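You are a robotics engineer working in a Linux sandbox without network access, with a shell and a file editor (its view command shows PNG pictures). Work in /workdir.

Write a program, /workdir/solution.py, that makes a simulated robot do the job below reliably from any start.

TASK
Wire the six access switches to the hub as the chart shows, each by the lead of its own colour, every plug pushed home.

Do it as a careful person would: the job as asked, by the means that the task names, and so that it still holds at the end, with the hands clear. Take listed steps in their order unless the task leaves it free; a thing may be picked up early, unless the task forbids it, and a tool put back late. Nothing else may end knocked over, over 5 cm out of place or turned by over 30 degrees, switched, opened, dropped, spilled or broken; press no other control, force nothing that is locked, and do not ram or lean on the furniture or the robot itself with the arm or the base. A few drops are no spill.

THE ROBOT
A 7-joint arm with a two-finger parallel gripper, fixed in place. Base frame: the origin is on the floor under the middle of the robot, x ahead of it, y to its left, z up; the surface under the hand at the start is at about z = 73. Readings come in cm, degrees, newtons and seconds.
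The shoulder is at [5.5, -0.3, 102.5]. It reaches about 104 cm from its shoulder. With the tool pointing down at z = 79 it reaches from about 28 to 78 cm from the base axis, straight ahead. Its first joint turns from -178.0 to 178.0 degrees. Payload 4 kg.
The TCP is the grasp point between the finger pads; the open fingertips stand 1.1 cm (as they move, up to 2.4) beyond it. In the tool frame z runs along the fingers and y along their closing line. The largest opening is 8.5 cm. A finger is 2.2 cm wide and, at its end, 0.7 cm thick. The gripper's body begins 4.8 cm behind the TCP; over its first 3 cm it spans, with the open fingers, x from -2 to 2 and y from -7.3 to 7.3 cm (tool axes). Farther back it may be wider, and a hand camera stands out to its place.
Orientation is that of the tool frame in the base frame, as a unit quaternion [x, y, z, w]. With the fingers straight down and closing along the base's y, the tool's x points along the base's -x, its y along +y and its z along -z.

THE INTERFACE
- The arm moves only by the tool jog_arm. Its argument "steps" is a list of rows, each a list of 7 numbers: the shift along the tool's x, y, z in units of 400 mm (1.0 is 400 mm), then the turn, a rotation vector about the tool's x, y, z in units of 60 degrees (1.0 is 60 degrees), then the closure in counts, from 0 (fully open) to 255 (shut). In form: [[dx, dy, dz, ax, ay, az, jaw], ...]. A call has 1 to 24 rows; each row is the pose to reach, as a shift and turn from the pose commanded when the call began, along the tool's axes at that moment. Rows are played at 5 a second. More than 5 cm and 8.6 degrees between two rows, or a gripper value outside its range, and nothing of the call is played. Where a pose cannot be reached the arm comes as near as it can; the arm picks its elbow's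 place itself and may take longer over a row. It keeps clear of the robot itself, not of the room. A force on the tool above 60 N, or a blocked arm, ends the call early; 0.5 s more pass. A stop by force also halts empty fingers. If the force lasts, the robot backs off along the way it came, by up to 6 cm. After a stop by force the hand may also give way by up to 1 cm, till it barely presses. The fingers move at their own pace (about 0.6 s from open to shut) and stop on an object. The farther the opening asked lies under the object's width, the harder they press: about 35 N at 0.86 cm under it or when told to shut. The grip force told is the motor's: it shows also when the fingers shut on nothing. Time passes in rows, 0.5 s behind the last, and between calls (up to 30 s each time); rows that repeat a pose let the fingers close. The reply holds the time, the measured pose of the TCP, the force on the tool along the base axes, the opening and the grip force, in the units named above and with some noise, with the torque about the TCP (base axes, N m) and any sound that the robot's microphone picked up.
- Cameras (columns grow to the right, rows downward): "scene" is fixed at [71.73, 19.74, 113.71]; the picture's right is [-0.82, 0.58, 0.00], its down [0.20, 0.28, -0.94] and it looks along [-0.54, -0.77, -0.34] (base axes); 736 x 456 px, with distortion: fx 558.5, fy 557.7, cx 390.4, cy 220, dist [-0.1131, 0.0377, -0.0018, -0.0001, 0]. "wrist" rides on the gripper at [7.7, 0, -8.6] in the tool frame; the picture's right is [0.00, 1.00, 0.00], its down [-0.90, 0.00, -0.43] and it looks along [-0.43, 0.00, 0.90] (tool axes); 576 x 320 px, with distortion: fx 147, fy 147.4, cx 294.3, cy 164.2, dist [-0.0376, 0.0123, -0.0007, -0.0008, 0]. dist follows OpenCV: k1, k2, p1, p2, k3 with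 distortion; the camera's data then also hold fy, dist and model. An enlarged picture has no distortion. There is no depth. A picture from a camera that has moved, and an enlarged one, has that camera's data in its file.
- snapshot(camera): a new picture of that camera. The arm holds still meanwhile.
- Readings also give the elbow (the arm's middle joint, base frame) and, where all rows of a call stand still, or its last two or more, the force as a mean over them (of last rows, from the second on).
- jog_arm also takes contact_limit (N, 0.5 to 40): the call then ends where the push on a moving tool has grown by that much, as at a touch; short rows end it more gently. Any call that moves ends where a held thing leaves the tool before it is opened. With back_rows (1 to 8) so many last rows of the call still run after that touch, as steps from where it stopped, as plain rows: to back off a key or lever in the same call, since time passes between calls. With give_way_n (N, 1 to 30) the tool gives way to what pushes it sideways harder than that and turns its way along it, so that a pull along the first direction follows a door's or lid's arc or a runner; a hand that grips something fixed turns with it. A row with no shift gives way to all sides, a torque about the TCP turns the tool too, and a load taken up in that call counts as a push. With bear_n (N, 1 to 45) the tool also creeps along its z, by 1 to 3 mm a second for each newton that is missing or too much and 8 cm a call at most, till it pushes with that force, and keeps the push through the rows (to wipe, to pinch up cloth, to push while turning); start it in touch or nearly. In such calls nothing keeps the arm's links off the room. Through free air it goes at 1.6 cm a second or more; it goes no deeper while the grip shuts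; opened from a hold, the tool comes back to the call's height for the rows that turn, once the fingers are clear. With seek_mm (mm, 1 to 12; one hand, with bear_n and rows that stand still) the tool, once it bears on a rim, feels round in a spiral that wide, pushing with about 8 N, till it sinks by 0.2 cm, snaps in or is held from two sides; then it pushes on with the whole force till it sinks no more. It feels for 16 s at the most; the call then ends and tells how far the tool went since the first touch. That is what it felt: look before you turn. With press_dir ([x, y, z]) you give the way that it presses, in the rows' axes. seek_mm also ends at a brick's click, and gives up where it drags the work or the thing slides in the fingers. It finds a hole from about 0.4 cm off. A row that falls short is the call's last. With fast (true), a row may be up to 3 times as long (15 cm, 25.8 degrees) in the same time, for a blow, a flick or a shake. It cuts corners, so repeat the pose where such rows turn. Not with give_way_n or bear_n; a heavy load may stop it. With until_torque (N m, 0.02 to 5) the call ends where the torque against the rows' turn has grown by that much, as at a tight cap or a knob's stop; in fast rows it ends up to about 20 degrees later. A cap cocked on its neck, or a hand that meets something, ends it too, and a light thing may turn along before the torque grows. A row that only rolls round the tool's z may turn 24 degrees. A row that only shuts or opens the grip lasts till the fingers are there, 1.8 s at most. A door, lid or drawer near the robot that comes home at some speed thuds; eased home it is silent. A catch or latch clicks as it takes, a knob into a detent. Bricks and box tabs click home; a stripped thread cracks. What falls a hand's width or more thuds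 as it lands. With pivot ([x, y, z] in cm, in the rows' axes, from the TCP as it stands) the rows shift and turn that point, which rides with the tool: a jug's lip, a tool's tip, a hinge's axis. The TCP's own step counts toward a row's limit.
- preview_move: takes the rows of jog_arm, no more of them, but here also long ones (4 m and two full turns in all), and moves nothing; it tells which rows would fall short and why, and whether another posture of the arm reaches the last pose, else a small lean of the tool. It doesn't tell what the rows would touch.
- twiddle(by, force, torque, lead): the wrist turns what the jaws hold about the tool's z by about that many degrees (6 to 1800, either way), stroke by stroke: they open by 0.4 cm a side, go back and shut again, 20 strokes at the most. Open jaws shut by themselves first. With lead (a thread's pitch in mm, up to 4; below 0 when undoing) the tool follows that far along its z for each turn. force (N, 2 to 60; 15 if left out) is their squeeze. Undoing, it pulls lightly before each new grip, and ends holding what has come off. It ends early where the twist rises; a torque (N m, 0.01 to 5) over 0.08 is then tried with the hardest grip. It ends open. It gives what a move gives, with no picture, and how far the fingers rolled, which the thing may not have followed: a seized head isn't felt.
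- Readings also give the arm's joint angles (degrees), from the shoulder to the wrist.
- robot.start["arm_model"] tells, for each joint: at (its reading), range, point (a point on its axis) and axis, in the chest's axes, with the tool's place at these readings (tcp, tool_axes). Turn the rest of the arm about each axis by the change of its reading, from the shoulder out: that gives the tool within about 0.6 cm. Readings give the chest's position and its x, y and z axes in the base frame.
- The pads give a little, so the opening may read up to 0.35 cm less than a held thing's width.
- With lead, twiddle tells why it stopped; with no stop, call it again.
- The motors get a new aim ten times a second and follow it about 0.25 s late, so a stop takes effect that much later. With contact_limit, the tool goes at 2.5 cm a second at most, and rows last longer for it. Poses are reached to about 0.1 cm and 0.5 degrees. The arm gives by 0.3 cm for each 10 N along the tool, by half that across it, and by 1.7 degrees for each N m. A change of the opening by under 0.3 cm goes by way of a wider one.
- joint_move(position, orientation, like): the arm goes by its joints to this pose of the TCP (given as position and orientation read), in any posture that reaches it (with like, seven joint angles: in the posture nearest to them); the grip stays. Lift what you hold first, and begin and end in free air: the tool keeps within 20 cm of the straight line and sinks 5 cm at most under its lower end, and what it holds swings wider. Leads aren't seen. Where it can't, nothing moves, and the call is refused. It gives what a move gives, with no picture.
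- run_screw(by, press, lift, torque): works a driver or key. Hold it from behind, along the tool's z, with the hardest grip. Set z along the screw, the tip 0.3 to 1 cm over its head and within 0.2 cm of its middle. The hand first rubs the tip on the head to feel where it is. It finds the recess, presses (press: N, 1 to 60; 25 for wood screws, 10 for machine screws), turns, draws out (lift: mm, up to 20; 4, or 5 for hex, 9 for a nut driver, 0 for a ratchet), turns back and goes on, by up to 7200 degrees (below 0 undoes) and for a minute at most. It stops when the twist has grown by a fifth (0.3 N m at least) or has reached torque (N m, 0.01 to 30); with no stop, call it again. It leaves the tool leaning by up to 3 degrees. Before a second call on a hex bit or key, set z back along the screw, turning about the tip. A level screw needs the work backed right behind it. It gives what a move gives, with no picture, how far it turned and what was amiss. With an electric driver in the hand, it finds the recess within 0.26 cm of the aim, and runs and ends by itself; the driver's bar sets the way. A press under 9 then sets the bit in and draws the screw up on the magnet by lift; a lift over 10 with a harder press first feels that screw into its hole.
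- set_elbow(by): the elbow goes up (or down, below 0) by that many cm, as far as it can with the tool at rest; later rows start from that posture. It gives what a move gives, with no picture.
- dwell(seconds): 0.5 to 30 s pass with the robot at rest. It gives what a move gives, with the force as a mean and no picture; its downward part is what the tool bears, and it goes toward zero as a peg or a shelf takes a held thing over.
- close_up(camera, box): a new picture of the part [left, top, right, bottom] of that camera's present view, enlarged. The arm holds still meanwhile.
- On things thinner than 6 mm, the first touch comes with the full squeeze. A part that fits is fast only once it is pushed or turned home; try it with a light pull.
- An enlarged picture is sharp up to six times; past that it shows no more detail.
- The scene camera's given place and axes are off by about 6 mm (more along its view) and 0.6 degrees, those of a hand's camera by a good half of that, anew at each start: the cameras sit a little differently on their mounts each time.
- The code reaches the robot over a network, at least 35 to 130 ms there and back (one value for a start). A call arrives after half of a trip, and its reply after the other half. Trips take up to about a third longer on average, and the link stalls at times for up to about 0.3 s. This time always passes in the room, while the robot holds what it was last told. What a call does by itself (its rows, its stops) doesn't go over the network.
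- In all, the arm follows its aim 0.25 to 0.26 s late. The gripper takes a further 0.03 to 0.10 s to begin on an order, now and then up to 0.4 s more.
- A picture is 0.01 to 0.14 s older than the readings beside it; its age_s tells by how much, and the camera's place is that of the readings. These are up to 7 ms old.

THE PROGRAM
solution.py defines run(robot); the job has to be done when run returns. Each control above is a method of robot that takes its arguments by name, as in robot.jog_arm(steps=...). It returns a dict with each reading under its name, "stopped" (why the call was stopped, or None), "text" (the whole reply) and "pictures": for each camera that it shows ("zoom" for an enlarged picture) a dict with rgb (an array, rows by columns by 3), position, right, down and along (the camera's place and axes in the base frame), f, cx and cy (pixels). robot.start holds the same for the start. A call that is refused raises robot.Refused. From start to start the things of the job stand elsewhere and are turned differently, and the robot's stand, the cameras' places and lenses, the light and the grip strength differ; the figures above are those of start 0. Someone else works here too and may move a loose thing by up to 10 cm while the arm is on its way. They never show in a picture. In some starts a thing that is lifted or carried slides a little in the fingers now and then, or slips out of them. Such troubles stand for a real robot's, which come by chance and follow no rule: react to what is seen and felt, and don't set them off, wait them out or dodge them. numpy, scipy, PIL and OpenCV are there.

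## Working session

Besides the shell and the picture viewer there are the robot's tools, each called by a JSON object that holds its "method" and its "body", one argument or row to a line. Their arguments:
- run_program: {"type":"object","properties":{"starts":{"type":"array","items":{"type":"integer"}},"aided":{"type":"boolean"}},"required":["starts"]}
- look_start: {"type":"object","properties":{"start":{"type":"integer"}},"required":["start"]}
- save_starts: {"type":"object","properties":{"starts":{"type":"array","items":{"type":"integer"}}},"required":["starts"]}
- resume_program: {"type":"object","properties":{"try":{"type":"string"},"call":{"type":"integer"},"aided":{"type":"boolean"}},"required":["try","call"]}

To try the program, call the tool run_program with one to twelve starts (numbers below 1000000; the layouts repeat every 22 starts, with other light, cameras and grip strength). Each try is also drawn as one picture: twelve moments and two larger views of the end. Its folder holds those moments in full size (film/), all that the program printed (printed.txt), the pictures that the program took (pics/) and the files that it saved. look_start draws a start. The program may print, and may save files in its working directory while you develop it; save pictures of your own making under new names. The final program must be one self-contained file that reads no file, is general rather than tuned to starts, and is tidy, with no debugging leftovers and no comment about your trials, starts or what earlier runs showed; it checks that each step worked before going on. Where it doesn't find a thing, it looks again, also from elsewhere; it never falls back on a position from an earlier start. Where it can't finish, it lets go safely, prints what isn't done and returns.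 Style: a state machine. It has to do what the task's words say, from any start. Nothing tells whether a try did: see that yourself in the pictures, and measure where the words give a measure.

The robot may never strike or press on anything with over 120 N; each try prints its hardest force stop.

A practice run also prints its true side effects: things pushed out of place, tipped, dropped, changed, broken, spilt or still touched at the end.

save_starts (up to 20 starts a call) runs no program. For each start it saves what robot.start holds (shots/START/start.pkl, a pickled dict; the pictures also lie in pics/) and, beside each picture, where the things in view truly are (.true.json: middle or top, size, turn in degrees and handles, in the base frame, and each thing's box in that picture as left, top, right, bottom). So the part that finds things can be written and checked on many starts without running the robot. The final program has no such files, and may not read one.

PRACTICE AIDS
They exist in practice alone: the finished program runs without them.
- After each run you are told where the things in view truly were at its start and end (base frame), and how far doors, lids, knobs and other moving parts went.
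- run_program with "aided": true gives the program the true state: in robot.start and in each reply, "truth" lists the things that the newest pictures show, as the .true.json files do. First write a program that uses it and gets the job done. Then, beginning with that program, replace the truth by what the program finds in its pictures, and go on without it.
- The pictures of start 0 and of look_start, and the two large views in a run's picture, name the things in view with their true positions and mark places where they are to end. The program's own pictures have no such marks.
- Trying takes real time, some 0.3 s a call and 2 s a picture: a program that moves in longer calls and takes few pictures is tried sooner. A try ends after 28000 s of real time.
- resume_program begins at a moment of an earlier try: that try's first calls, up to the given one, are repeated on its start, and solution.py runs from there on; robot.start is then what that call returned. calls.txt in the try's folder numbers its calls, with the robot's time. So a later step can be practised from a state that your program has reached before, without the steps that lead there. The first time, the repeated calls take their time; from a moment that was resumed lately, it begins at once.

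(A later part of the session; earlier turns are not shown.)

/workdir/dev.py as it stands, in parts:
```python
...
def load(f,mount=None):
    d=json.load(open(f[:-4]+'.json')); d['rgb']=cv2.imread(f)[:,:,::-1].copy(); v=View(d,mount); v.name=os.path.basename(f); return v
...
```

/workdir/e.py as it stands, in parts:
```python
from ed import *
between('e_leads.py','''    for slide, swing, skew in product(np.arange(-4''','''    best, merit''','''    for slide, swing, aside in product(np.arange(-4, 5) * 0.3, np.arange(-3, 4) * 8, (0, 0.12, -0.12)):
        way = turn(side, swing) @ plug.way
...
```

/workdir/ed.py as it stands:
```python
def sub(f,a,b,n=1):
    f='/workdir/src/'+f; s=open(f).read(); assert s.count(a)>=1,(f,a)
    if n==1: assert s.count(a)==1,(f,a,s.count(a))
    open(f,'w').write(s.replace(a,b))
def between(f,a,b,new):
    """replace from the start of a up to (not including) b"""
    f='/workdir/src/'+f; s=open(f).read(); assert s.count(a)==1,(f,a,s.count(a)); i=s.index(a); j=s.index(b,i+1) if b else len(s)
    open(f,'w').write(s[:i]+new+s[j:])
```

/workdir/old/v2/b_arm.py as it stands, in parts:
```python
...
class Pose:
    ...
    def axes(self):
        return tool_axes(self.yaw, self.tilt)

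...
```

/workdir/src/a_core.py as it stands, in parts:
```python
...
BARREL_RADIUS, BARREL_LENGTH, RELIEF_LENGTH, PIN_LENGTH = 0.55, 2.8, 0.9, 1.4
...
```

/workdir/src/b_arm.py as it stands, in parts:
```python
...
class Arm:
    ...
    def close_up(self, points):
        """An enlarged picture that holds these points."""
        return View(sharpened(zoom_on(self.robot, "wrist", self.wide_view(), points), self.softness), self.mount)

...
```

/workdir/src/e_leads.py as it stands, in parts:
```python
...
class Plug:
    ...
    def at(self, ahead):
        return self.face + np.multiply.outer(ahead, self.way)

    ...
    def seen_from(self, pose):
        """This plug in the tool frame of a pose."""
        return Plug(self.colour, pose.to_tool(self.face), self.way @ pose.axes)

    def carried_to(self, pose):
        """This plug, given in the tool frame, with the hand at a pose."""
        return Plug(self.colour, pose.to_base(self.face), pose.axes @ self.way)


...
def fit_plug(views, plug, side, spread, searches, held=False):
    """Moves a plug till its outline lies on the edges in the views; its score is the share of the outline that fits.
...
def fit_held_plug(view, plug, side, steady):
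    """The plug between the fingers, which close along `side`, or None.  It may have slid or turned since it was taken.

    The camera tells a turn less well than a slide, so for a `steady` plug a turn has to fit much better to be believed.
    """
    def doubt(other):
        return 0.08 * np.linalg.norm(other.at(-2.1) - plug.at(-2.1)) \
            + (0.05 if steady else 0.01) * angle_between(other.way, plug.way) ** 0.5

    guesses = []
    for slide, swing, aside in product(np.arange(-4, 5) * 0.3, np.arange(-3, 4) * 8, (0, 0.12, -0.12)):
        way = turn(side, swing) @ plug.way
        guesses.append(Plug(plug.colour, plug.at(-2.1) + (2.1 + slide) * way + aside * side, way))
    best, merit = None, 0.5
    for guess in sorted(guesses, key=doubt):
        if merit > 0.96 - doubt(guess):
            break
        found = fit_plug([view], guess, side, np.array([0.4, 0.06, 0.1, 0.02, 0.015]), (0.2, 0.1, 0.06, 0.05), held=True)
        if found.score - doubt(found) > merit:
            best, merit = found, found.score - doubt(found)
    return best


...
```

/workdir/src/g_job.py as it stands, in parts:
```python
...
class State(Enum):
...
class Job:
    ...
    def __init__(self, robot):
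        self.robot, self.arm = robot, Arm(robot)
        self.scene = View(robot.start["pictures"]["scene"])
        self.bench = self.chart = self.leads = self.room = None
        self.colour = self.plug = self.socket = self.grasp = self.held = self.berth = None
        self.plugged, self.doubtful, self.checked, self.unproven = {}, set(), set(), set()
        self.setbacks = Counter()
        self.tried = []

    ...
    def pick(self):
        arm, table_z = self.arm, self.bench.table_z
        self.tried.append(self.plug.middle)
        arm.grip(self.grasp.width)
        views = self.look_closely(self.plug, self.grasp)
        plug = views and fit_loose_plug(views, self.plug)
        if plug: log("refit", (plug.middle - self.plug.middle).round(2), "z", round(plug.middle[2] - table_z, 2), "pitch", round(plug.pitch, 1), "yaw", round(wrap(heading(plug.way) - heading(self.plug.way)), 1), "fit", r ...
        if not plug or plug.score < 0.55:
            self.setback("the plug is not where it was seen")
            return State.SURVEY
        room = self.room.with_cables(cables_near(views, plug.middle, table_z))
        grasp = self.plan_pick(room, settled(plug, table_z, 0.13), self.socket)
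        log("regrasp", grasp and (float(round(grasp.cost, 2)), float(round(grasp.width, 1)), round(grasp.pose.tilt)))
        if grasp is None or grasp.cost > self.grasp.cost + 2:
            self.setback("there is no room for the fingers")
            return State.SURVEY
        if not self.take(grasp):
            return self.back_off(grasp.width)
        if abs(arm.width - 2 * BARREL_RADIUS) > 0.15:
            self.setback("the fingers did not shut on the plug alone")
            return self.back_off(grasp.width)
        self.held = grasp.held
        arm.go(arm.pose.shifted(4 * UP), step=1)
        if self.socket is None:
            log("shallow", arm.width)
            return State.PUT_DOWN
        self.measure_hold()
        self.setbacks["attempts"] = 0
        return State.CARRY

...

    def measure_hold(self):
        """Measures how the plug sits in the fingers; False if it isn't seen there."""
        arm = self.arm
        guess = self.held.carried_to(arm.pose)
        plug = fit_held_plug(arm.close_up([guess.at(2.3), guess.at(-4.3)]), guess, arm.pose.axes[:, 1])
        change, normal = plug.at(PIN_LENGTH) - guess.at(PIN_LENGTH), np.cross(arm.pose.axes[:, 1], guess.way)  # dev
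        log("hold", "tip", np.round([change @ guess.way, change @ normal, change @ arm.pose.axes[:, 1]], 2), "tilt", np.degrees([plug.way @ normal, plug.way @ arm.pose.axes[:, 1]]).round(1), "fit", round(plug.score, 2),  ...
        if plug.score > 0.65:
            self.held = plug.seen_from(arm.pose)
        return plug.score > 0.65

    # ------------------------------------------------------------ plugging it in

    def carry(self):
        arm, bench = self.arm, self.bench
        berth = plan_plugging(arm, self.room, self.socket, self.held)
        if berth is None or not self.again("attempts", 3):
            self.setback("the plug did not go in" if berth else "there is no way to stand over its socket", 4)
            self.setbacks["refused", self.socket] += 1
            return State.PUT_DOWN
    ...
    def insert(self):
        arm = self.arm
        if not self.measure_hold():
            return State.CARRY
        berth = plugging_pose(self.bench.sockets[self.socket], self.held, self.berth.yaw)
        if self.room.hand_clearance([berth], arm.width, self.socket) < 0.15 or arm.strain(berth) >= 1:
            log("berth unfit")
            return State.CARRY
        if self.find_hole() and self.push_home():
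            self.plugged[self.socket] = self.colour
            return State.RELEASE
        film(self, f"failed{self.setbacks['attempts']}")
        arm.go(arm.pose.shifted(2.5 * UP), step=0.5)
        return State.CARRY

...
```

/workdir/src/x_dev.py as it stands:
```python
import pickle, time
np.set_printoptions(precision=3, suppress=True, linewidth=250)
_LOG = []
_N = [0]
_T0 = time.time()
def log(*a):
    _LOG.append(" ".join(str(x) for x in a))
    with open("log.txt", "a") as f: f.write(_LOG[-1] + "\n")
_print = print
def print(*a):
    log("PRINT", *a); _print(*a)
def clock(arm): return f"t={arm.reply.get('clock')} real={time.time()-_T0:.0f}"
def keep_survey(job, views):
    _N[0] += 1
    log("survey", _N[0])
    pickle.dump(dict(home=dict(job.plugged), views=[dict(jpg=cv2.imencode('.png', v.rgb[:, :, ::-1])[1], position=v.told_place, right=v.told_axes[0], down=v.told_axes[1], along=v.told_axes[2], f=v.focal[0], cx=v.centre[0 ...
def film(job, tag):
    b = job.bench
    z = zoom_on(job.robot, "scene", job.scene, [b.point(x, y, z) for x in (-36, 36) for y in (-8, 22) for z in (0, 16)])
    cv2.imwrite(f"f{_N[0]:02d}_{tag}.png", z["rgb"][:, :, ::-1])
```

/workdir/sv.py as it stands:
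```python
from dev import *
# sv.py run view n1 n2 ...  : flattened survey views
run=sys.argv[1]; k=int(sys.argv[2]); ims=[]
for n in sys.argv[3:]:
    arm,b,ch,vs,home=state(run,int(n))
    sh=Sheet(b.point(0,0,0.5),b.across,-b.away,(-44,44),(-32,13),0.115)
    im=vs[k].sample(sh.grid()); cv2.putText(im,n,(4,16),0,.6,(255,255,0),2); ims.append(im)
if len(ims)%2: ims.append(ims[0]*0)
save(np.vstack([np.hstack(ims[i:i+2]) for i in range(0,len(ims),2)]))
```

```bash
cd /workdir && cat src/a_core.py src/b_arm.py
```

```text
"""Wires six access switches to their hub as the chart shows.

A state machine: find the row of switches, measure the sockets (which also calibrates the hand
camera), read the chart, then, plug by plug: survey the leads, pick a plug up with the hand leaning,
stand it upright over its socket, push it home and check it.  Units are cm, degrees and newtons.
"""
from collections import Counter
from dataclasses import dataclass
from enum import Enum, auto
from itertools import product

import cv2
import numpy as np
from scipy.ndimage import binary_fill_holes, map_coordinates
from scipy.optimize import least_squares, linear_sum_assignment
from scipy.sparse.csgraph import dijkstra
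from scipy.spatial import cKDTree
from scipy.spatial.transform import Rotation

LEFT, UP = np.eye(3)[1:]
COLOURS = ("red", "orange", "yellow", "green", "blue", "purple")
HUES = ((-22, 13), (13, 38), (38, 78), (95, 172), (207, 243), (250, 312))

# Sizes of the things.
TABLE_Z = 73.0
HUB_HEIGHT, HUB_PITCH, HUB_DISC = 2.6, 3.4, 0.76
CAP_HEIGHT, CAP_RADIUS, CAP_TO_SOCKET = 2.3, 3.0, 4.3
BLOCK_HEIGHT, RING_OUTER, RING_INNER = 2.0, 0.85, 0.5
BARREL_RADIUS, BARREL_LENGTH, RELIEF_LENGTH, PIN_LENGTH = 0.55, 2.8, 0.9, 1.4
CABLE_RADIUS, CABLE_LENGTH = 0.2, 42.0
HUB_BOX = ((-10.7, -4.1, 0.0), (10.7, 3.3, HUB_HEIGHT))
HUB_FEET = ((7.0, -6.3, 0.0), (9.5, 5.5, 0.5))
BLOCK_BOX = ((-1.4, -3.0, -BLOCK_HEIGHT), (1.4, 1.4, 0.0))
CHART_WIDTH, CHART_HEIGHT, CHART_LEAN, CHART_FOOT = 43.0, 29.7, 30.0, 0.9
CHART_TOP_ROW, CHART_PITCH, CHART_DISC_X, CHART_LINE_END_X, CHART_BOX_X = 22.0, 3.865, -17.1, 2.45, 4.55

# Sizes of the robot.
UPPER_ARM, FOREARM, HAND_LENGTH = 42.1, 31.4, 31.0
JOINT_LIMITS = np.array([172.0, 122.0, 172.0, 142.0, 172.0, 115.0, 172.0])
JOINT_MARGINS = np.array([40.0, 25.0, 60.0, 14.0, 50.0, 20.0, 50.0])
ELBOW_SWINGS = np.arange(-60.0, 61.0, 10.0)
FINGER_CORNER = np.array([-1.1, 0.0, 2.4])
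RELEASE_WIDTH = 1.8
SEATED_GAP = 0.13

# The angles at which a plug may lie between the fingers, each with its cost in the plans.
HOLDS = {40: 0.0, 46: 0.4, 33: 0.3, 27: 0.7}

# The numerals 1 to 6 as the chart prints them, row by row, 2 mm to a mark.
NUMERALS = (
    "........ ...###.. ..####.. ..####.. ...###.. ...###.. ...###.. "
    "...###.. ...###.. ...###.. ...###.. ...###.. ...###.. ........",
    "........ .#####.. .######. .##..##. .##..##. .##.###. ....###. "
    "...###.. ...##... ..###... .###.... .######. .######. ........",
    "........ ..####.. .######. .##..##. .....##. ....###. ...####. "
    "....###. .....##. .##..##. .##..##. .######. .######. ........",
    "........ ...####. ..#####. ..#####. ..#####. ..#####. .##.###. "
    ".##.###. .##.###. #######. ######## ....###. ....###. ........",
    "........ .######. .######. .##..... .#####.. .######. .######. "
    ".....##. .....##. .##..##. .##..##. .######. .######. ........",
    "........ ..####.. .######. .##..##. .##..... .##..... .######. "
    ".######. .##..##. .##..##. .##..##. .######. ..####.. ........",
)


# ---------------------------------------------------------------- geometry

def unit(v):
    v = np.asarray(v, float)
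    return v / np.linalg.norm(v, axis=-1, keepdims=True)


def wrap(angle):
    return (angle + 180.0) % 360.0 - 180.0


def heading(v):
    return float(np.degrees(np.arctan2(v[1], v[0])))


def level(yaw):
    return np.array([np.cos(np.radians(yaw)), np.sin(np.radians(yaw)), 0.0])


def turn(axis, angle):
    """The matrix of a turn about a unit axis, or one for each of several angles."""
    cross = np.cross(np.eye(3), axis)
    angle = np.radians(angle)[..., None, None]
    return np.eye(3) + np.sin(angle) * cross + (1 - np.cos(angle)) * cross @ cross


def angle_between(a, b):
    return float(np.degrees(np.arccos(np.clip(unit(a) @ unit(b), -1, 1))))


def tool_axes(yaw, tilt):
    """The camera's side of the hand faces `yaw`; the fingers lean that way by `tilt`."""
    x = level(yaw)
    return np.column_stack([x, np.cross(-UP, x), -UP]) @ turn(LEFT, tilt)


def disc(radius):
    n = int(radius)
    rows, cols = np.mgrid[-n:n + 1, -n:n + 1]
    return (np.hypot(rows, cols) <= radius).astype(np.uint8)


class Sheet:
    """A rectangle of a plane, sampled as a picture: columns run along `across`, rows along `along`."""

    def __init__(self, origin, across, along, span_across, span_along, step):
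        self.across, self.along, self.step = np.asarray(across), np.asarray(along), step
        self.corner = origin + span_across[0] * self.across + span_along[0] * self.along
        self.shape = (int(round((span_along[1] - span_along[0]) / step)) + 1,
                      int(round((span_across[1] - span_across[0]) / step)) + 1)

    @classmethod
    def around(cls, centre, half, step):
        return cls(np.asarray(centre, float), level(0), level(90), (-half, half), (-half, half), step)

    def point(self, col, row):
        return self.corner + self.step * (np.multiply.outer(col, self.across) + np.multiply.outer(row, self.along))

    def grid(self):
        rows, cols = np.indices(self.shape)
        return self.point(cols, rows)


# ---------------------------------------------------------------- pictures

def colour_labels(rgb):
    """For each pixel the index of its lead colour, or -1."""
    hue, sat, value = cv2.split(cv2.cvtColor(rgb.astype(np.float32) / 255, cv2.COLOR_RGB2HSV))
    hue = (hue + 30) % 360 - 30
    labels = np.full(hue.shape, -1, np.int8)
    for index, (low, high) in enumerate(HUES):
        floor = {"blue": 0.47, "green": 0.36, "purple": 0.36}.get(COLOURS[index], 0.44)
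        labels[(hue >= low) & (hue < high) & (sat > floor) & (sat * value > 0.09)] = index
    return labels


def softness(rgb):
    """How much a camera's pictures need sharpening, by the steepness of their edges: 0 for a sharp one."""
    grey = rgb.astype(np.float32).mean(2)
    slope, span = np.hypot(*np.gradient(grey)), cv2.morphologyEx(grey, cv2.MORPH_GRADIENT, disc(3))
    edges = (slope == cv2.dilate(slope, disc(1))) & (span > 50)
    return float(np.clip((0.54 - np.percentile(slope[edges] / span[edges], 80)) / 0.08, 0, 2)) if edges.any() else 0.0


def sharpened(picture, amount):
    rgb = picture["rgb"]
    return {**picture, "rgb": cv2.addWeighted(rgb, 1 + amount, cv2.GaussianBlur(rgb, (0, 0), 1.0), -amount, 0)}


class View:
    """A picture with its camera.  `mount` corrects the camera's place: a shift and a turn in its own axes."""

    def __init__(self, picture, mount=None):
        self.rgb = picture["rgb"]
        self.told_place = np.array(picture["position"], float)
        self.told_axes = np.array([picture["right"], picture["down"], picture["along"]], float)
        self.focal = np.array([picture["f"], picture.get("fy", picture["f"])], float)
        self.centre = np.array([picture["cx"], picture["cy"]], float)
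        self.dist = np.array(picture.get("dist", np.zeros(5)), float)
        self.size = np.array(self.rgb.shape[1::-1])
        self._labels = None
        self.correct(np.zeros(6) if mount is None else mount)

    def correct(self, mount):
        self.place = self.told_place + mount[:3] @ self.told_axes
        self.axes = Rotation.from_rotvec(mount[3:]).as_matrix() @ self.told_axes

    @property
    def labels(self):
        if self._labels is None:
            self._labels = colour_labels(cv2.GaussianBlur(self.rgb, (0, 0), 0.6))
        return self._labels

    def project(self, points):
        q = (np.asarray(points) - self.place) @ self.axes.T
        xy = np.clip(q[..., :2] / np.maximum(q[..., 2:], 1e-3), -4, 4)
        if self.dist.any():
            k1, k2, p1, p2, k3 = self.dist
            x, y = xy[..., 0], xy[..., 1]
            r2 = x * x + y * y
            gain = 1 + r2 * (k1 + r2 * (k2 + r2 * k3))
            xy = np.stack([x * gain + 2 * p1 * x * y + p2 * (r2 + 2 * x * x),
                           y * gain + p1 * (r2 + 2 * y * y) + 2 * p2 * x * y], -1)
        return xy * self.focal + self.centre

    def sees(self, points, margin=0):
        pixels = self.project(points)
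        return ((pixels >= margin) & (pixels <= self.size - 1 - margin)).all(-1)

    def scale(self, point):
        """Pixels for each cm at that point."""
        return self.focal[0] / ((point - self.place) @ self.axes[2])

    def rays(self, pixels):
        """Directions through pixels of a picture without distortion."""
        return np.column_stack([(pixels - self.centre) / self.focal, np.ones(len(pixels))]) @ self.axes

    def lookup(self, image, points, outside):
        """The values of an image of this view's size at these points."""
        pixels = np.rint(self.project(points)).astype(int)
        inside = ((pixels >= 0) & (pixels < self.size)).all(-1)
        pixels[~inside] = 0
        return np.where(inside, image[pixels[..., 1], pixels[..., 0]], outside)

    def sample(self, points, image=None):
        pixels = self.project(points).astype(np.float32)
        return cv2.remap(self.rgb if image is None else image, pixels[..., 0], pixels[..., 1], cv2.INTER_LINEAR)
# ---------------------------------------------------------------- the arm

@dataclass
class Pose:
    """A place of the TCP and the tool's axes there."""
    place: np.ndarray
    axes: np.ndarray

    @classmethod
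    def holding(cls, point, target, yaw, tilt):
        """The pose of this yaw and tilt that has a point of the tool frame at `target`."""
        axes = tool_axes(yaw, tilt)
        return cls(target - axes @ point, axes)

    @property
    def yaw(self):
        return heading([-self.axes[1, 1], self.axes[0, 1]])

    @property
    def tilt(self):
        return angle_between(self.axes[:, 2], -UP)

    def shifted(self, by):
        return Pose(self.place + by, self.axes)

    def backed(self, by):
        return self.shifted(-by * self.axes[:, 2])

    def turn_to(self, other):
        return Rotation.from_matrix(self.axes.T @ other.axes).as_rotvec(degrees=True)

    def is_near(self, other, distance, angle):
        return np.linalg.norm(other.place - self.place) <= distance and np.linalg.norm(self.turn_to(other)) <= angle

    def path_to(self, other, step):
        """Poses on the straight way to another, at most `step` cm and 8 degrees apart; this one is left out."""
        shift, spin = other.place - self.place, self.turn_to(other)
        count = int(max(np.linalg.norm(shift) / step, np.linalg.norm(spin) / 8)) + 1
        return [Pose(self.place + share * shift, self.axes @ Rotation.from_rotvec(np.radians(share * spin)).as_matrix())
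                for share in np.arange(1, count + 1) / count]

    def to_base(self, points):
        return self.place + np.asarray(points) @ self.axes.T

    def to_tool(self, points):
        return (np.asarray(points) - self.place) @ self.axes


def ball_joint(first, bend, last):
    """The turn made by three joints in a row, as in the shoulder and the wrist."""
    return turn(UP, first) @ turn(LEFT, bend) @ turn(UP, last)


def ball_joint_angles(turns):
    """For each of several turns both sets of angles that make it: bent one way, and bent the other."""
    angles = np.degrees([np.arctan2(turns[:, 1, 2], turns[:, 0, 2]), np.arccos(np.clip(turns[:, 2, 2], -1, 1)),
                         np.arctan2(turns[:, 2, 1], -turns[:, 2, 0])]).T
    return np.array([angles, wrap(angles * [1, -1, 1] + [180, 0, 180])])


def triangle_angle(a, b, opposite):
    return np.degrees(np.arccos(np.clip((a * a + b * b - opposite * opposite) / (2 * a * b), -1, 1)))


class Arm:
    """Moves the hand and takes the hand camera's pictures."""

    def __init__(self, robot):
        self.robot = robot
        self.mount = np.zeros(6)
        self.heard = ""
        self.shoulder = np.array(robot.start["chest position"]) + [robot.start["arm_model"]["point"][0][0], 0, 0]
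        self.note(robot.start)
        self.jaw = self.counts(self.width)
        self.wide = View(robot.start["pictures"]["wrist"])
        self.softness = softness(self.wide.rgb)
        log("softness", self.softness)
        self.lens_place = self.pose.to_tool(self.wide.told_place)
        self.lens_axes = self.wide.told_axes @ self.pose.axes

    def note(self, reply):
        self.pose = Pose(np.array(reply["position"], float), Rotation.from_quat(reply["orientation"]).as_matrix())
        self.joints = np.array(reply["joint angles"], float)
        self.width = reply["grip_width"]
        self.force = np.array(reply.get("mean force", reply["contact_force"]), float)
        self.heard += " ".join(line for line in reply["text"].splitlines() if line.startswith("heard"))
        self.reply = reply  # dev

    def call(self, control, **arguments):
        """Runs one of the robot's moves; False if it was refused or stopped."""
        try:
            reply = control(**arguments)
        except self.robot.Refused as refusal:
            log("REFUSED", refusal)
            return False
        self.note(reply)
        return not reply["stopped"]

    # ------------------------------------------------------------ postures

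    def hand_at(self, joints):
        upper = ball_joint(joints[0], joints[1], -joints[2])
        fore = upper @ turn(LEFT, joints[3])
        hand = fore @ ball_joint(-joints[4], joints[5], 180 - joints[6])
        return Pose(self.shoulder + UPPER_ARM * upper[:, 2] + FOREARM * fore[:, 2] + HAND_LENGTH * hand[:, 2], hand)

    def postures(self, pose):
        """Joint angles for a pose: one row for each bend of the wrist and each swing of the elbow."""
        span = pose.backed(HAND_LENGTH).place - self.shoulder
        length = np.linalg.norm(span)
        elbow = 180 - triangle_angle(UPPER_ARM, FOREARM, length)
        lift = angle_between(span, UP) - triangle_angle(UPPER_ARM, length, FOREARM)
        upper = turn(span / length, ELBOW_SWINGS) @ ball_joint(heading(span), lift, 0)
        shoulder = ball_joint_angles(upper)[int(lift < 0)] * [1, 1, -1]
        wrists = ball_joint_angles((upper @ turn(LEFT, elbow)).transpose(0, 2, 1) @ pose.axes)
        return np.vstack([np.column_stack([shoulder, np.full(len(wrist), elbow), wrap([0, 0, 180] + wrist * [-1, 1, -1])])
                          for wrist in wrists])

    def strains(self, poses):
        """For each posture, how near it comes to a limit or to a straight joint: 0 at ease, 1 and more out of reach."""
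        joints = np.abs([self.postures(pose) for pose in poses])
        limits = 1 - ((JOINT_LIMITS - joints) / JOINT_MARGINS).min(2)
        return np.max([limits, (60 - joints[..., 3]) / 38, (30 - joints[..., 5]) / 30], (0, 1)).clip(min=0)

    def strain(self, *poses):
        return self.strains(poses).min()

    def within_reach(self, pose):
        """This pose, moved on the level to or from the shoulder as little as it takes to reach it at ease."""
        inward = level(heading(self.shoulder - pose.place))
        poses = [pose.shifted(by * inward) for by in sorted(range(-8, 17, 2), key=abs)]
        return min(poses, key=lambda pose: max(self.strain(pose), 0.85))

    def best_posture(self, *poses):
        """The posture for the first pose that serves them all and is near the present one, and its cost."""
        joints, strains = self.postures(poses[0]), self.strains(poses)
        costs = 2 * strains ** 2 + 10 * (strains >= 1) + np.tile(ELBOW_SWINGS / 90, 2) ** 2 + 0.9 * (joints[:, 5] < 0) \
            + np.linalg.norm(joints - self.joints, axis=1) / 250
        return joints[costs.argmin()], costs.min()

    # ------------------------------------------------------------ moves

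    @staticmethod
    def counts(width):
        return float(np.clip(255 * (1 - width / 8.5), 0, 255))

    def jog(self, poses, **options):
        rows = [[*(self.pose.to_tool(pose.place) / 40).tolist(), *(self.pose.turn_to(pose) / 60).tolist(), self.jaw]
                for pose in poses]
        return self.call(self.robot.jog_arm, steps=rows, **options)

    def go(self, *route, step=4.0, limit=None):
        """Goes in straight lines; True if the hand got to the end.  With `limit` it stops at a push of that many N."""
        path = [pose for a, b in zip((self.pose, *route), route) for pose in a.path_to(b, step)]
        options = {} if limit is None else {"contact_limit": limit}
        return all(self.jog(path[k:k + 20], **options) and self.pose.is_near(path[k:k + 20][-1], 1.2, 4)
                   for k in range(0, len(path), 20))

    def swing(self, pose, joints):
        """Goes by the joints to a pose, in the posture nearest to the given one; True if the hand got there."""
        self.call(self.robot.joint_move, position=pose.place.tolist(),
                  orientation=Rotation.from_matrix(pose.axes).as_quat().tolist(), like=joints.tolist())
        if np.abs(self.joints - joints).max() > 12: log("POSTURE", self.joints.round(), joints.round())  # dev
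        return self.pose.is_near(pose, 1.2, 4)

    def press(self, force, rows):
        """Creeps straight down, for the time of so many rows, till the hand bears on something with this force."""
        self.jog([self.pose] * rows, bear_n=force, press_dir=(-self.pose.axes[2]).tolist())

    def grip(self, width):
        self.jaw = self.counts(width)
        self.jog([self.pose] * 2)

    # ------------------------------------------------------------ pictures

    def aimed_at(self, target, yaw, tilt, distance):
        """The pose from which the camera sees `target` that far off, a little above its axis and the fingers."""
        sight = unit(self.lens_axes[2] - 0.21 * self.lens_axes[1])
        return Pose.holding(self.lens_place + distance * sight, target, yaw, tilt)

    def snapshot(self):
        return View(sharpened(self.robot.snapshot(camera="wrist")["pictures"]["wrist"], self.softness), self.mount)

    def wide_view(self):
        """The hand camera's present field of view, with no new picture."""
        self.wide.told_place = self.pose.to_base(self.lens_place)
        self.wide.told_axes = self.lens_axes @ self.pose.axes.T
        self.wide.correct(self.mount)
        return self.wide

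    def close_up(self, points):
        """An enlarged picture that holds these points."""
        return View(sharpened(zoom_on(self.robot, "wrist", self.wide_view(), points), self.softness), self.mount)

    def mosaic(self, points, zoom=2.4):
        """Enlarged pictures that cover these points, joined into one."""
        wide = self.wide_view()
        pixels = np.clip(wide.project(points), 0, wide.size)
        low, high = pixels.min(0), pixels.max(0)
        counts = np.maximum(np.ceil((high - low) * zoom / wide.size - 0.15), 1).astype(int)
        step = (high - low) / counts
        tiles = [enlarge(self.robot, "wrist", wide.size, low + step * cell - 3, low + step * cell + step + 3)
                 for cell in np.ndindex(*counts)]
        tiles = [sharpened(tile, self.softness) for tile in tiles]
        focal = zoom * wide.focal[0]
        corners = np.array([(np.array([[0, 0], wide.size]) - [t["cx"], t["cy"]]) * focal / t["f"] for t in tiles])
        centre = -corners[:, 0].min(0)
        width, height = (corners[:, 1].max(0) + centre).astype(int)
        rgb = np.zeros((height, width, 3), np.uint8)
        for tile in sorted(tiles, key=lambda t: t["f"]):
            gain = focal / tile["f"]
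            warp = np.array([[gain, 0, centre[0] - gain * tile["cx"]], [0, gain, centre[1] - gain * tile["cy"]]])
            cv2.warpAffine(tile["rgb"], warp, (width, height), rgb, cv2.INTER_LINEAR, cv2.BORDER_TRANSPARENT)
        return View({**tiles[-1], "rgb": rgb, "f": focal, "cx": centre[0], "cy": centre[1]}, self.mount)


def enlarge(robot, camera, size, low, high):
    half = size / 2 * np.clip(np.max((high - low) / size), 1 / 6, 1)
    middle = np.clip((low + high) / 2, half, size - half)
    box = [int(round(edge)) for edge in (*(middle - half), *(middle + half))]
    return robot.close_up(camera=camera, box=box)["pictures"]["zoom"]


def zoom_on(robot, camera, wide, points):
    pixels = np.clip(wide.project(points), 0, wide.size)
    return enlarge(robot, camera, wide.size, pixels.min(0), pixels.max(0))


def box_around(points, margin):
    """Points that span the given ones and a margin on the level."""
    return np.concatenate([np.atleast_2d(points) + margin * level(yaw) for yaw in range(0, 360, 45)])
```

```bash
cd /workdir && cat ed.py build.sh t12.py lc.sh && cat dev.py | head -80
```

```text
def sub(f,a,b,n=1):
    f='/workdir/src/'+f; s=open(f).read(); assert s.count(a)>=1,(f,a)
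    if n==1: assert s.count(a)==1,(f,a,s.count(a))
    open(f,'w').write(s.replace(a,b))
def between(f,a,b,new):
    """replace from the start of a up to (not including) b"""
    f='/workdir/src/'+f; s=open(f).read(); assert s.count(a)==1,(f,a,s.count(a)); i=s.index(a); j=s.index(b,i+1) if b else len(s)
    open(f,'w').write(s[:i]+new+s[j:])
#!/bin/bash
# dev build: all parts plus the logging helpers
cd /workdir; python3 - "$@" <<'PY'
import glob,sys
parts=[open(f).read().rstrip('\n')+'\n' for f in sorted(glob.glob('src/[a-x]_*.py'))]
parts+=[open(f).read() for f in sys.argv[1:]]
open('solution.py','w').write('\n\n'.join(parts))
PY
python3 -m pyflakes solution.py 2>/dev/null || python3 -c "import ast;ast.parse(open('solution.py').read())"
from dev import *
for a in sys.argv[1:]:
    run,n=a.split(':'); n=int(n)
    arm,b,ch,vs,home=state(run,n); t=time.time(); L=Leads(vs,b,ch); room=Room(b,ch,set(home),L.points); print('==',a,'leads',round(time.time()-t,1),{COLOURS[k]:[COLOURS[o] for o in c] for k,c in enumerate(L.covered_by) if c})
    j=Job.__new__(Job); j.arm,j.bench,j.chart,j.leads,j.room,j.plugged=arm,b,ch,L,room,home; j.setbacks=Counter(); j.tried=[]; j.doubtful=set(); j.checked=set()
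    print('astray',[COLOURS[c] for c in range(6) if j.is_astray(c)],[len(l) for l in L.lines]); t=time.time(); s=j.choose(); print(round(time.time()-t,1))
    if s is State.UNPLUG: del j.plugged[j.socket]; j.socket=None
    if s in (State.PICK,State.PINCH,State.UNPLUG):
        g=j.grasp.pose.shifted(8*UP)
        t=time.time(); q=arm.best_posture(g,j.grasp.pose)[0]; r=plan_route(arm,ch,g,q,89); print('route',round(time.time()-t,2),len(r),q.round())
        arm.pose,arm.joints=r[-1]
        if j.socket is not None:
            t=time.time(); p=plan_plugging(arm,room,j.socket,j.grasp.held).pose; so=stand_off(b,p); q=arm.best_posture(so,p)[0]; r=plan_route(arm,ch,so,q,88); print('berth',round(time.time()-t,2),round(wrap(p.yaw-heading(b.away))))
            for p,q in r: print('    ',b.local(p.place).round(),q.round(),round(wrap(p.yaw-heading(b.away))),round(angle_between(p.axes[:,2],-UP)))
        else:
            t=time.time(); an=j.anchor(j.colour); oe=max(L.lines[j.colour][[0,-1]] if an is None else [an],key=lambda e:np.linalg.norm(e-j.grasp.pose.place)); arm.pose=j.grasp.pose.shifted(4*UP); p=plan_laying(arm,room,j.grasp.held,oe,an is not None); print('other',b.local(oe),'virtual',p and b.local(j.grasp.held.carried_to(p).face),'lay',round(time.time()-t,1),p and (b.local(p.place),wrap(p.yaw-heading(b.across))))
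#!/bin/bash
# lc.sh RUN [width]: compact log, one line a survey
grep -E "^(survey|chosen|PRINT|TRAVEL|lay|berth|push|pinched|shallow|released|inspect|seat|unplug|SNAG|EXC|REFUSED|home|calib)" /workdir/runs/$1/log.txt | awk '/^survey/{printf "\n%s: ", $2; next} {printf "%s | ", $0}' | sed -E 's/berth lean/BL/g; s/cost ([0-9.]*) \[[^]]*\]//g; s/\[[ 0-9.e-]*\] \[[ 0-9.e-]*\] //g; s/array//g; s/stopped in row/row/g; s/the force on the tool changed by as much as was asked; the commanded pose now lies on the row.s line, as far along as the tool got/LIMIT/g; s/released \[[^]]*\] None/rel/g; s/heard: //g; s/(\.[0-9]{2})[0-9]{4,}/\1/g; s/chosen //g; s/ +/ /g' | cut -c1-${2:-300}; echo
import json,glob,re,pickle,time,os,sys
for f in sorted(glob.glob('/workdir/src/[a-w]_*.py')): exec(compile(open(f).read(),f,'exec'))
def log(*a):
    if a[0]!="softness": print(*a)
np.set_printoptions(precision=3,suppress=True,linewidth=200)
def load(f,mount=None):
    d=json.load(open(f[:-4]+'.json')); d['rgb']=cv2.imread(f)[:,:,::-1].copy(); v=View(d,mount); v.name=os.path.basename(f); return v
def pics(run,mount=None): return [load(f,mount) for f in sorted(glob.glob(f'/workdir/runs/{run}/pics/*.png'),key=lambda f:int(os.path.basename(f).split('_')[0]))]
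def printed(run,key):
    for l in open(f'/workdir/runs/{run}/log.txt'):
        if l.startswith(key+' '): return np.array(eval(l[len(key)+1:]))
def save(im,n='a'): cv2.imwrite(f'/workdir/v/{n}.png',np.ascontiguousarray(im[:,:,::-1]))
def state(run,n):
    mount=printed(run,'mount'); b=Bench(printed(run,'sockets')); c=printed(run,'chart'); ch=Chart(c[:3],c[3]); ch.wiring={0:1,2:3,3:0,4:2,1:5,5:4}
    d=pickle.load(open(f'/workdir/runs/{run}/survey{n:02d}.pkl','rb'))
    vs=[View({**p,'rgb':cv2.imdecode(p['jpg'],1)[:,:,::-1].copy()},mount) for p in d['views']]
    s=int(run.split('start')[1]); st=pickle.load(open(f'/workdir/shots/{s%22}/start.pkl','rb'))
    class R: start=st
    return Arm(R),b,ch,vs,d['home']
```

```bash
cd /workdir && cat src/c_row.py | sed -n 95,169p; ls runs | tail -30
```

```text
        row, col = np.unravel_index(cv2.blur(total, (5, 3)).argmax(), total.shape)
        if total[row, col] > best:
            best, sockets = total[row, col], sheet.point(col + 35 * np.arange(6), np.full(6, row))
    return sockets


class Bench:
    """The sockets: 0 to 5 are the hub's, in the order of their numbers; 6 to 11 the switches', by colour."""

    def __init__(self, sockets):
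        self.sockets = np.array(sockets, float)
        self.sightings = []

    @property
    def caps(self):
        return self.sockets[6:] - CAP_TO_SOCKET * self.away + (CAP_HEIGHT - BLOCK_HEIGHT) * UP

    @property
    def table_z(self):
        return self.sockets[0, 2] - HUB_HEIGHT

    @property
    def across(self):
        return unit(self.sockets[5] - self.sockets[0])

    @property
    def away(self):
        return np.cross(UP, self.across)

    @property
    def origin(self):
        return self.sockets[:6].mean(0) - HUB_HEIGHT * UP

    def point(self, across, away, up=0.0):
        return self.origin + across * self.across + away * self.away + up * UP

    def local(self, points):
        return (np.asarray(points) - self.origin) @ np.column_stack([self.across, self.away, UP])

    def groups(self):
        """The sockets' indices from left to right: those of the left switches, of the hub, of the right switches."""
        return np.split(np.argsort(self.local(self.sockets)[:, 0]), [3, 9])

    def times_seen(self, index):
        return sum(seen == index for seen, _, _ in self.sightings)

    def look(self, view, search):
        """Notes every socket that this picture shows well."""
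        for index, socket in enumerate(self.sockets):
            if view.sees(socket, 15) and view.scale(socket) > 8 and unit(view.place - socket)[2] > 0.55:
                found = find_socket(view, socket, None if index < 6 else index - 6, search)
                if found is not None:
                    self.sightings.append((index, view, view.project(found)))

    def adjust(self, mount):
        """Fits the sockets and the camera's mount to all sightings; returns the mount and the misses in cm."""
        def unpack(x):
            hub = x[6:9] + np.outer(np.arange(6) - 2.5, HUB_PITCH * level(x[9]))
            return np.vstack([hub, np.column_stack([x[11:].reshape(6, 2), np.full(6, x[8] + x[10])])])

        def misses(x):
            sockets = unpack(x)
            for view in {view for _, view, _ in self.sightings}:
                view.correct(x[:6])
            return np.array([(view.project(sockets[i]) - pixel) / view.scale(sockets[i])
                             for i, view, pixel in self.sightings])

        step_down = BLOCK_HEIGHT - HUB_HEIGHT
        start = np.r_[mount, self.sockets[:6].mean(0), heading(self.across), step_down, self.sockets[6:, :2].ravel()]
        expected = np.r_[np.zeros(6), start[6:]]
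        spread = np.r_[[0.4] * 3, [0.008] * 3, [3.0] * 4, 0.3, [3.0] * 12]
        fit = least_squares(lambda x: np.r_[misses(x).ravel() / 0.015, 0.7 * (x - expected) / spread], start,
                            loss="soft_l1", f_scale=2.0, x_scale=spread)
        self.sockets = unpack(fit.x)
        return fit.x[:6], np.linalg.norm(misses(fit.x), axis=1)
013_start7
014_start0
014_start6
014_start7
015_start0
015_start6
015_start7
016_start1
016_start10
016_start11
016_start13
016_start15
016_start21
016_start5
016_start7
017_start27
017_start33
017_start37
022_start100
022_start106
022_start136
022_start143
022_start149
022_start159
022_start16
022_start168
022_start173
022_start3
022_start37
022_start8
```

```bash
cd /workdir && cp -r src old/v5 && python3 - <<'E'
from ed import *
between('g_job.py','    def measure_hold(self):','    # ------------------------------------------------------------ plugging it in','''    def measure_hold(self, expected, steady=True):
        """Measures how the plug sits in the fingers; False if it isn't seen there."""
        arm = self.arm
        guess = expected.carried_to(arm.pose)
        plug = fit_held_plug(arm.close_up([guess.at(2.3), guess.at(-4.3)]), guess, arm.pose.axes[:, 1], steady)
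        log_hold(arm, guess, plug)
        if plug:
            self.held = plug.seen_from(arm.pose)
        return plug is not None

''')
sub('g_job.py','''        self.measure_hold()
        self.setbacks["attempts"] = 0
''','''        self.measure_hold(self.held)
        self.lifted, self.setbacks["attempts"] = self.held, 0
''')
sub('g_job.py','''        if not self.measure_hold():
            return State.CARRY''','''        if not self.measure_hold(self.lifted, steady=self.setbacks["attempts"] != 2):
            return State.CARRY''')
sub('g_job.py','''        self.measure_hold()
        del self.plugged''','''        self.measure_hold(self.held)
        del self.plugged''')
sub('g_job.py','self.grasp = self.held = self.berth = None','self.grasp = self.held = self.lifted = self.berth = None')
sub('e_leads.py','''        found = fit_plug([view], guess, side, np.array([0.4, 0.06, 0.1, 0.02, 0.015]), (0.2, 0.1, 0.06, 0.05), held=True)
''','''        found = fit_plug([view], guess, side, spread, (0.2, 0.1, 0.06, 0.05), held=True)
''')
sub('e_leads.py','''    guesses = []
    for slide, swing''','''    spread, guesses = np.array([0.4, 0.06, 0.1, 0.02, 0.015]), []
    for slide, swing''')
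open('src/x_dev.py','a').write('''
def log_hold(arm, guess, plug):
    if plug is None: return log("hold", None, "w", arm.width)
    change, normal = plug.at(PIN_LENGTH) - guess.at(PIN_LENGTH), np.cross(arm.pose.axes[:, 1], guess.way)
    log("hold", "tip", np.round([change @ guess.way, change @ normal, change @ arm.pose.axes[:, 1]], 2), "tilt", np.degrees([plug.way @ normal, plug.way @ arm.pose.axes[:, 1]]).round(1), "fit", round(plug.score, 2), "w", arm.width)
''')
sub('g_job.py','        log_hold(arm, guess, plug)\n','        log_hold(arm, guess, plug)  # dev\n')
E
python3 sv.py 022_start106 1 1 14; ./lc.sh 022_start106 260 | head -24
```

```text
calib 54 0.00 0.02 [6, 6, 7, 7, 6, 5, 3, 3, 3, 3, 3, 2] | 
1: PICK orange [13.7 12.2 2.4] to 7 cost 0.07 tilt 50 | BL 30 tilt 39 | push 0.02 snap | rel gap -0.03 | 
2: PICK orange [-10.7 9.4 2.5] to 5 cost 2.54 tilt 44 | BL 0 tilt 34 | push -0.08 snap | rel gap None | 
3: PICK red [-33.3 16.9 2.4] to 6 cost 0.07 tilt 50 | BL 0 tilt 39 | push 0.02 snap | rel gap -0.01 | 
4: PICK red [ 2.4 14.1 2.4] to 1 cost 0.07 tilt 50 | TRAVEL FAILED 4 None | BL 0 tilt 40 | BL 0 tilt 40 | push 0.05 snap | push -0.0 snap | rel gap None | 
5: PICK purple [20.1 21.1 2.4] to 11 cost 0.07 tilt 50 | BL 40 tilt 39 | push -0.03 snap | rel gap -0.05 | 
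6: PICK purple [-2.1 16.2 2.6] to 4 cost 2.34 tilt 54 | PRINT purple lead: there is no room for the fingers | 
7: PINCH purple [ 1.2 15.2 2.6] to None cost 0.18 tilt 25 | pinched 0.29 | lay (([ 3.5, 12.7, 2.8]), 160) over 0.4 | 
8: PICK purple [-1. 14.9 2.4] to 4 cost 0.07 tilt 50 | BL 0 tilt 39 | push 0.17 | push 0.0 snap | rel gap -0.07 | 
9: PICK blue [28.4 24.8 2.4] to 10 cost 0.07 tilt 50 | BL 10 tilt 39 | push -0.08 snap | rel gap -0.03 | 
10: PICK blue [-13.9 18.2 2.4] to 2 cost 0.07 tilt 50 | BL -10 tilt 40 | push 0.08 snap | push -0.07 snap | rel gap None | 
11: PICK green [-19.1 6.9 2.4] to 9 cost 0.71 tilt 50 | BL -10 tilt 39 | push 0.02 snap | rel gap 2.77e-17 | 
12: PICK green [18.4 9.2 2.4] to 0 cost 0.92 tilt 50 | PRINT green lead: the fingers did not shut on the plug alone | 
13: PICK green [20. 9.5 2.4] to 0 cost 0.77 tilt 50 | BL 0 tilt 39 | push 0.11 snap | push -0.03 snap | rel gap 0.06 | 
14: PICK yellow [-18.3 25.7 2.4] to 8 cost 0.67 tilt 50 | BL 0 tilt 40 | push 0.1 snap | push 0.04 snap | rel gap -0.03 | 
15: UNPLUG yellow [-23.5 4.2 5.5] to 8 cost 0.0 tilt 33 | seat 8 1.06 | unplugged 1.06 [ 0.6 -0.2 0.3] | lay (([-37. , 13.9, 2.6]), -180) over -2.1 | REFUSED it found no way there; nothing moved | 
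16: PICK yellow [-37.4 13.2 2.4] to 8 cost 0.07 tilt 50 | BL 0 tilt 35 | push 0.58 | push 0.4 | BL 0 tilt 42 | push 0.09 snap | push -0.07 snap | rel gap -0.03 | 
17: UNPLUG yellow [-23.5 4.2 5.5] to 8 cost 0.0 tilt 33 | seat 8 1.09 | unplugged 1.09 [ 0. -0.3 0.2] | lay (([37.2, 14. , 2.8]), 0) over -2.2 | 
18: PINCH yellow [ 6.4 16.4 2.6] to None cost 0.17 tilt 25 | PRINT yellow lead: something is in the fingers' way | 
19: PINCH yellow [ 7.7 16.7 2.6] to None cost 0.5 tilt 25 | PRINT yellow lead: something is in the fingers' way | 
20: PINCH yellow [ 9.5 16.3 2.6] to None cost 0.83 tilt 25 | PRINT yellow lead: something is in the fingers' way | 
21: PINCH yellow [10.6 15.9 2.6] to None cost 1.2 tilt 25 | pinched 0.28 | lay (([ 5.1, 14. , 2.8]), -180) over 7.8 | 
22: PINCH yellow [ 6.2 13.9 5.4] to None cost 0.59 tilt 25 | pinched 0.31 | lay (([-6.7, 14. , 2.8]), -180) over 8.0 | REFUSED it found no way there; nothing moved | 
23: PINCH yellow [-6.5 13.9 5.7] to None cost 0.75 tilt 25 | pinched 0.24 | lay (([-16.2, 14. , 2.8]), -180) over 7.5 | REFUSED it found no way there; nothing moved | 
```

View /workdir/v/a.png

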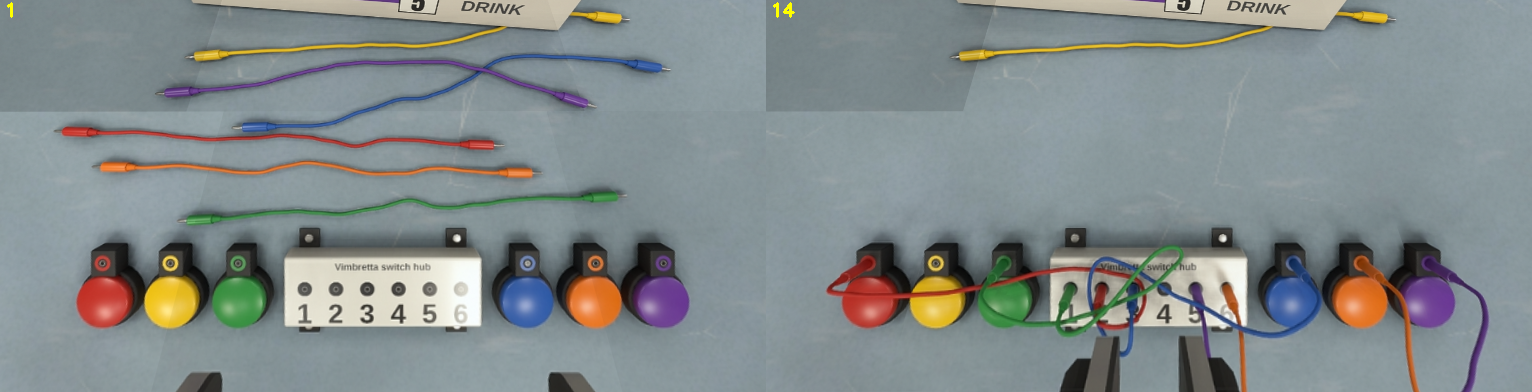

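```bash
cd /workdir && ls shots/106/pics shots/18/pics; python3 - <<'E'
import json
d=json.load(open('/workdir/shots/106/pics/000_scene.true.json'))
for t in (d if isinstance(d,list) else d.get('things',d)): 
    s=json.dumps(t)
    if 'chart' in s or 'yellow' in s: print(s[:400])
E
python3 - <<'E'
import cv2,numpy as np
ims=[cv2.imread(f'/workdir/shots/{s}/pics/000_scene.png') for s in (106,18,128,150)]
cv2.imwrite('/workdir/v/a.png',np.vstack([np.hstack(ims[:2]),np.hstack(ims[2:])]))
E
```

```text
shots/106/pics:
000_scene.json
000_scene.png
000_scene.true.json
000_wrist.json
000_wrist.png
000_wrist.true.json

shots/18/pics:
000_scene.json
000_scene.png
000_scene.true.json
000_wrist.json
000_wrist.png
000_wrist.true.json
{"name": "yellow lead", "centre": [62.6, -24.9, 73.4], "corners": [[60.8, -4.1, 73.5], [60.8, -4.1, 73.5], [65.2, -45.5, 73.7], [65.2, -45.5, 73.7]], "top_z": 73.8, "box": [445, 236, 608, 327]}
{"name": "yellow plug", "centre": [60.6, -1.7, 73.5], "size": [1.1, 1.1, 5.1], "yaw": 6.0, "tilt": 90, "foot_top_z": [72.8, 74.3], "box": [432, 229, 447, 238]}
{"name": "yellow plug", "centre": [65.0, -47.8, 73.6], "size": [1.1, 1.1, 5.1], "yaw": 178.0, "tilt": 88, "foot_top_z": [72.7, 74.4], "box": [606, 323, 631, 345]}
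```

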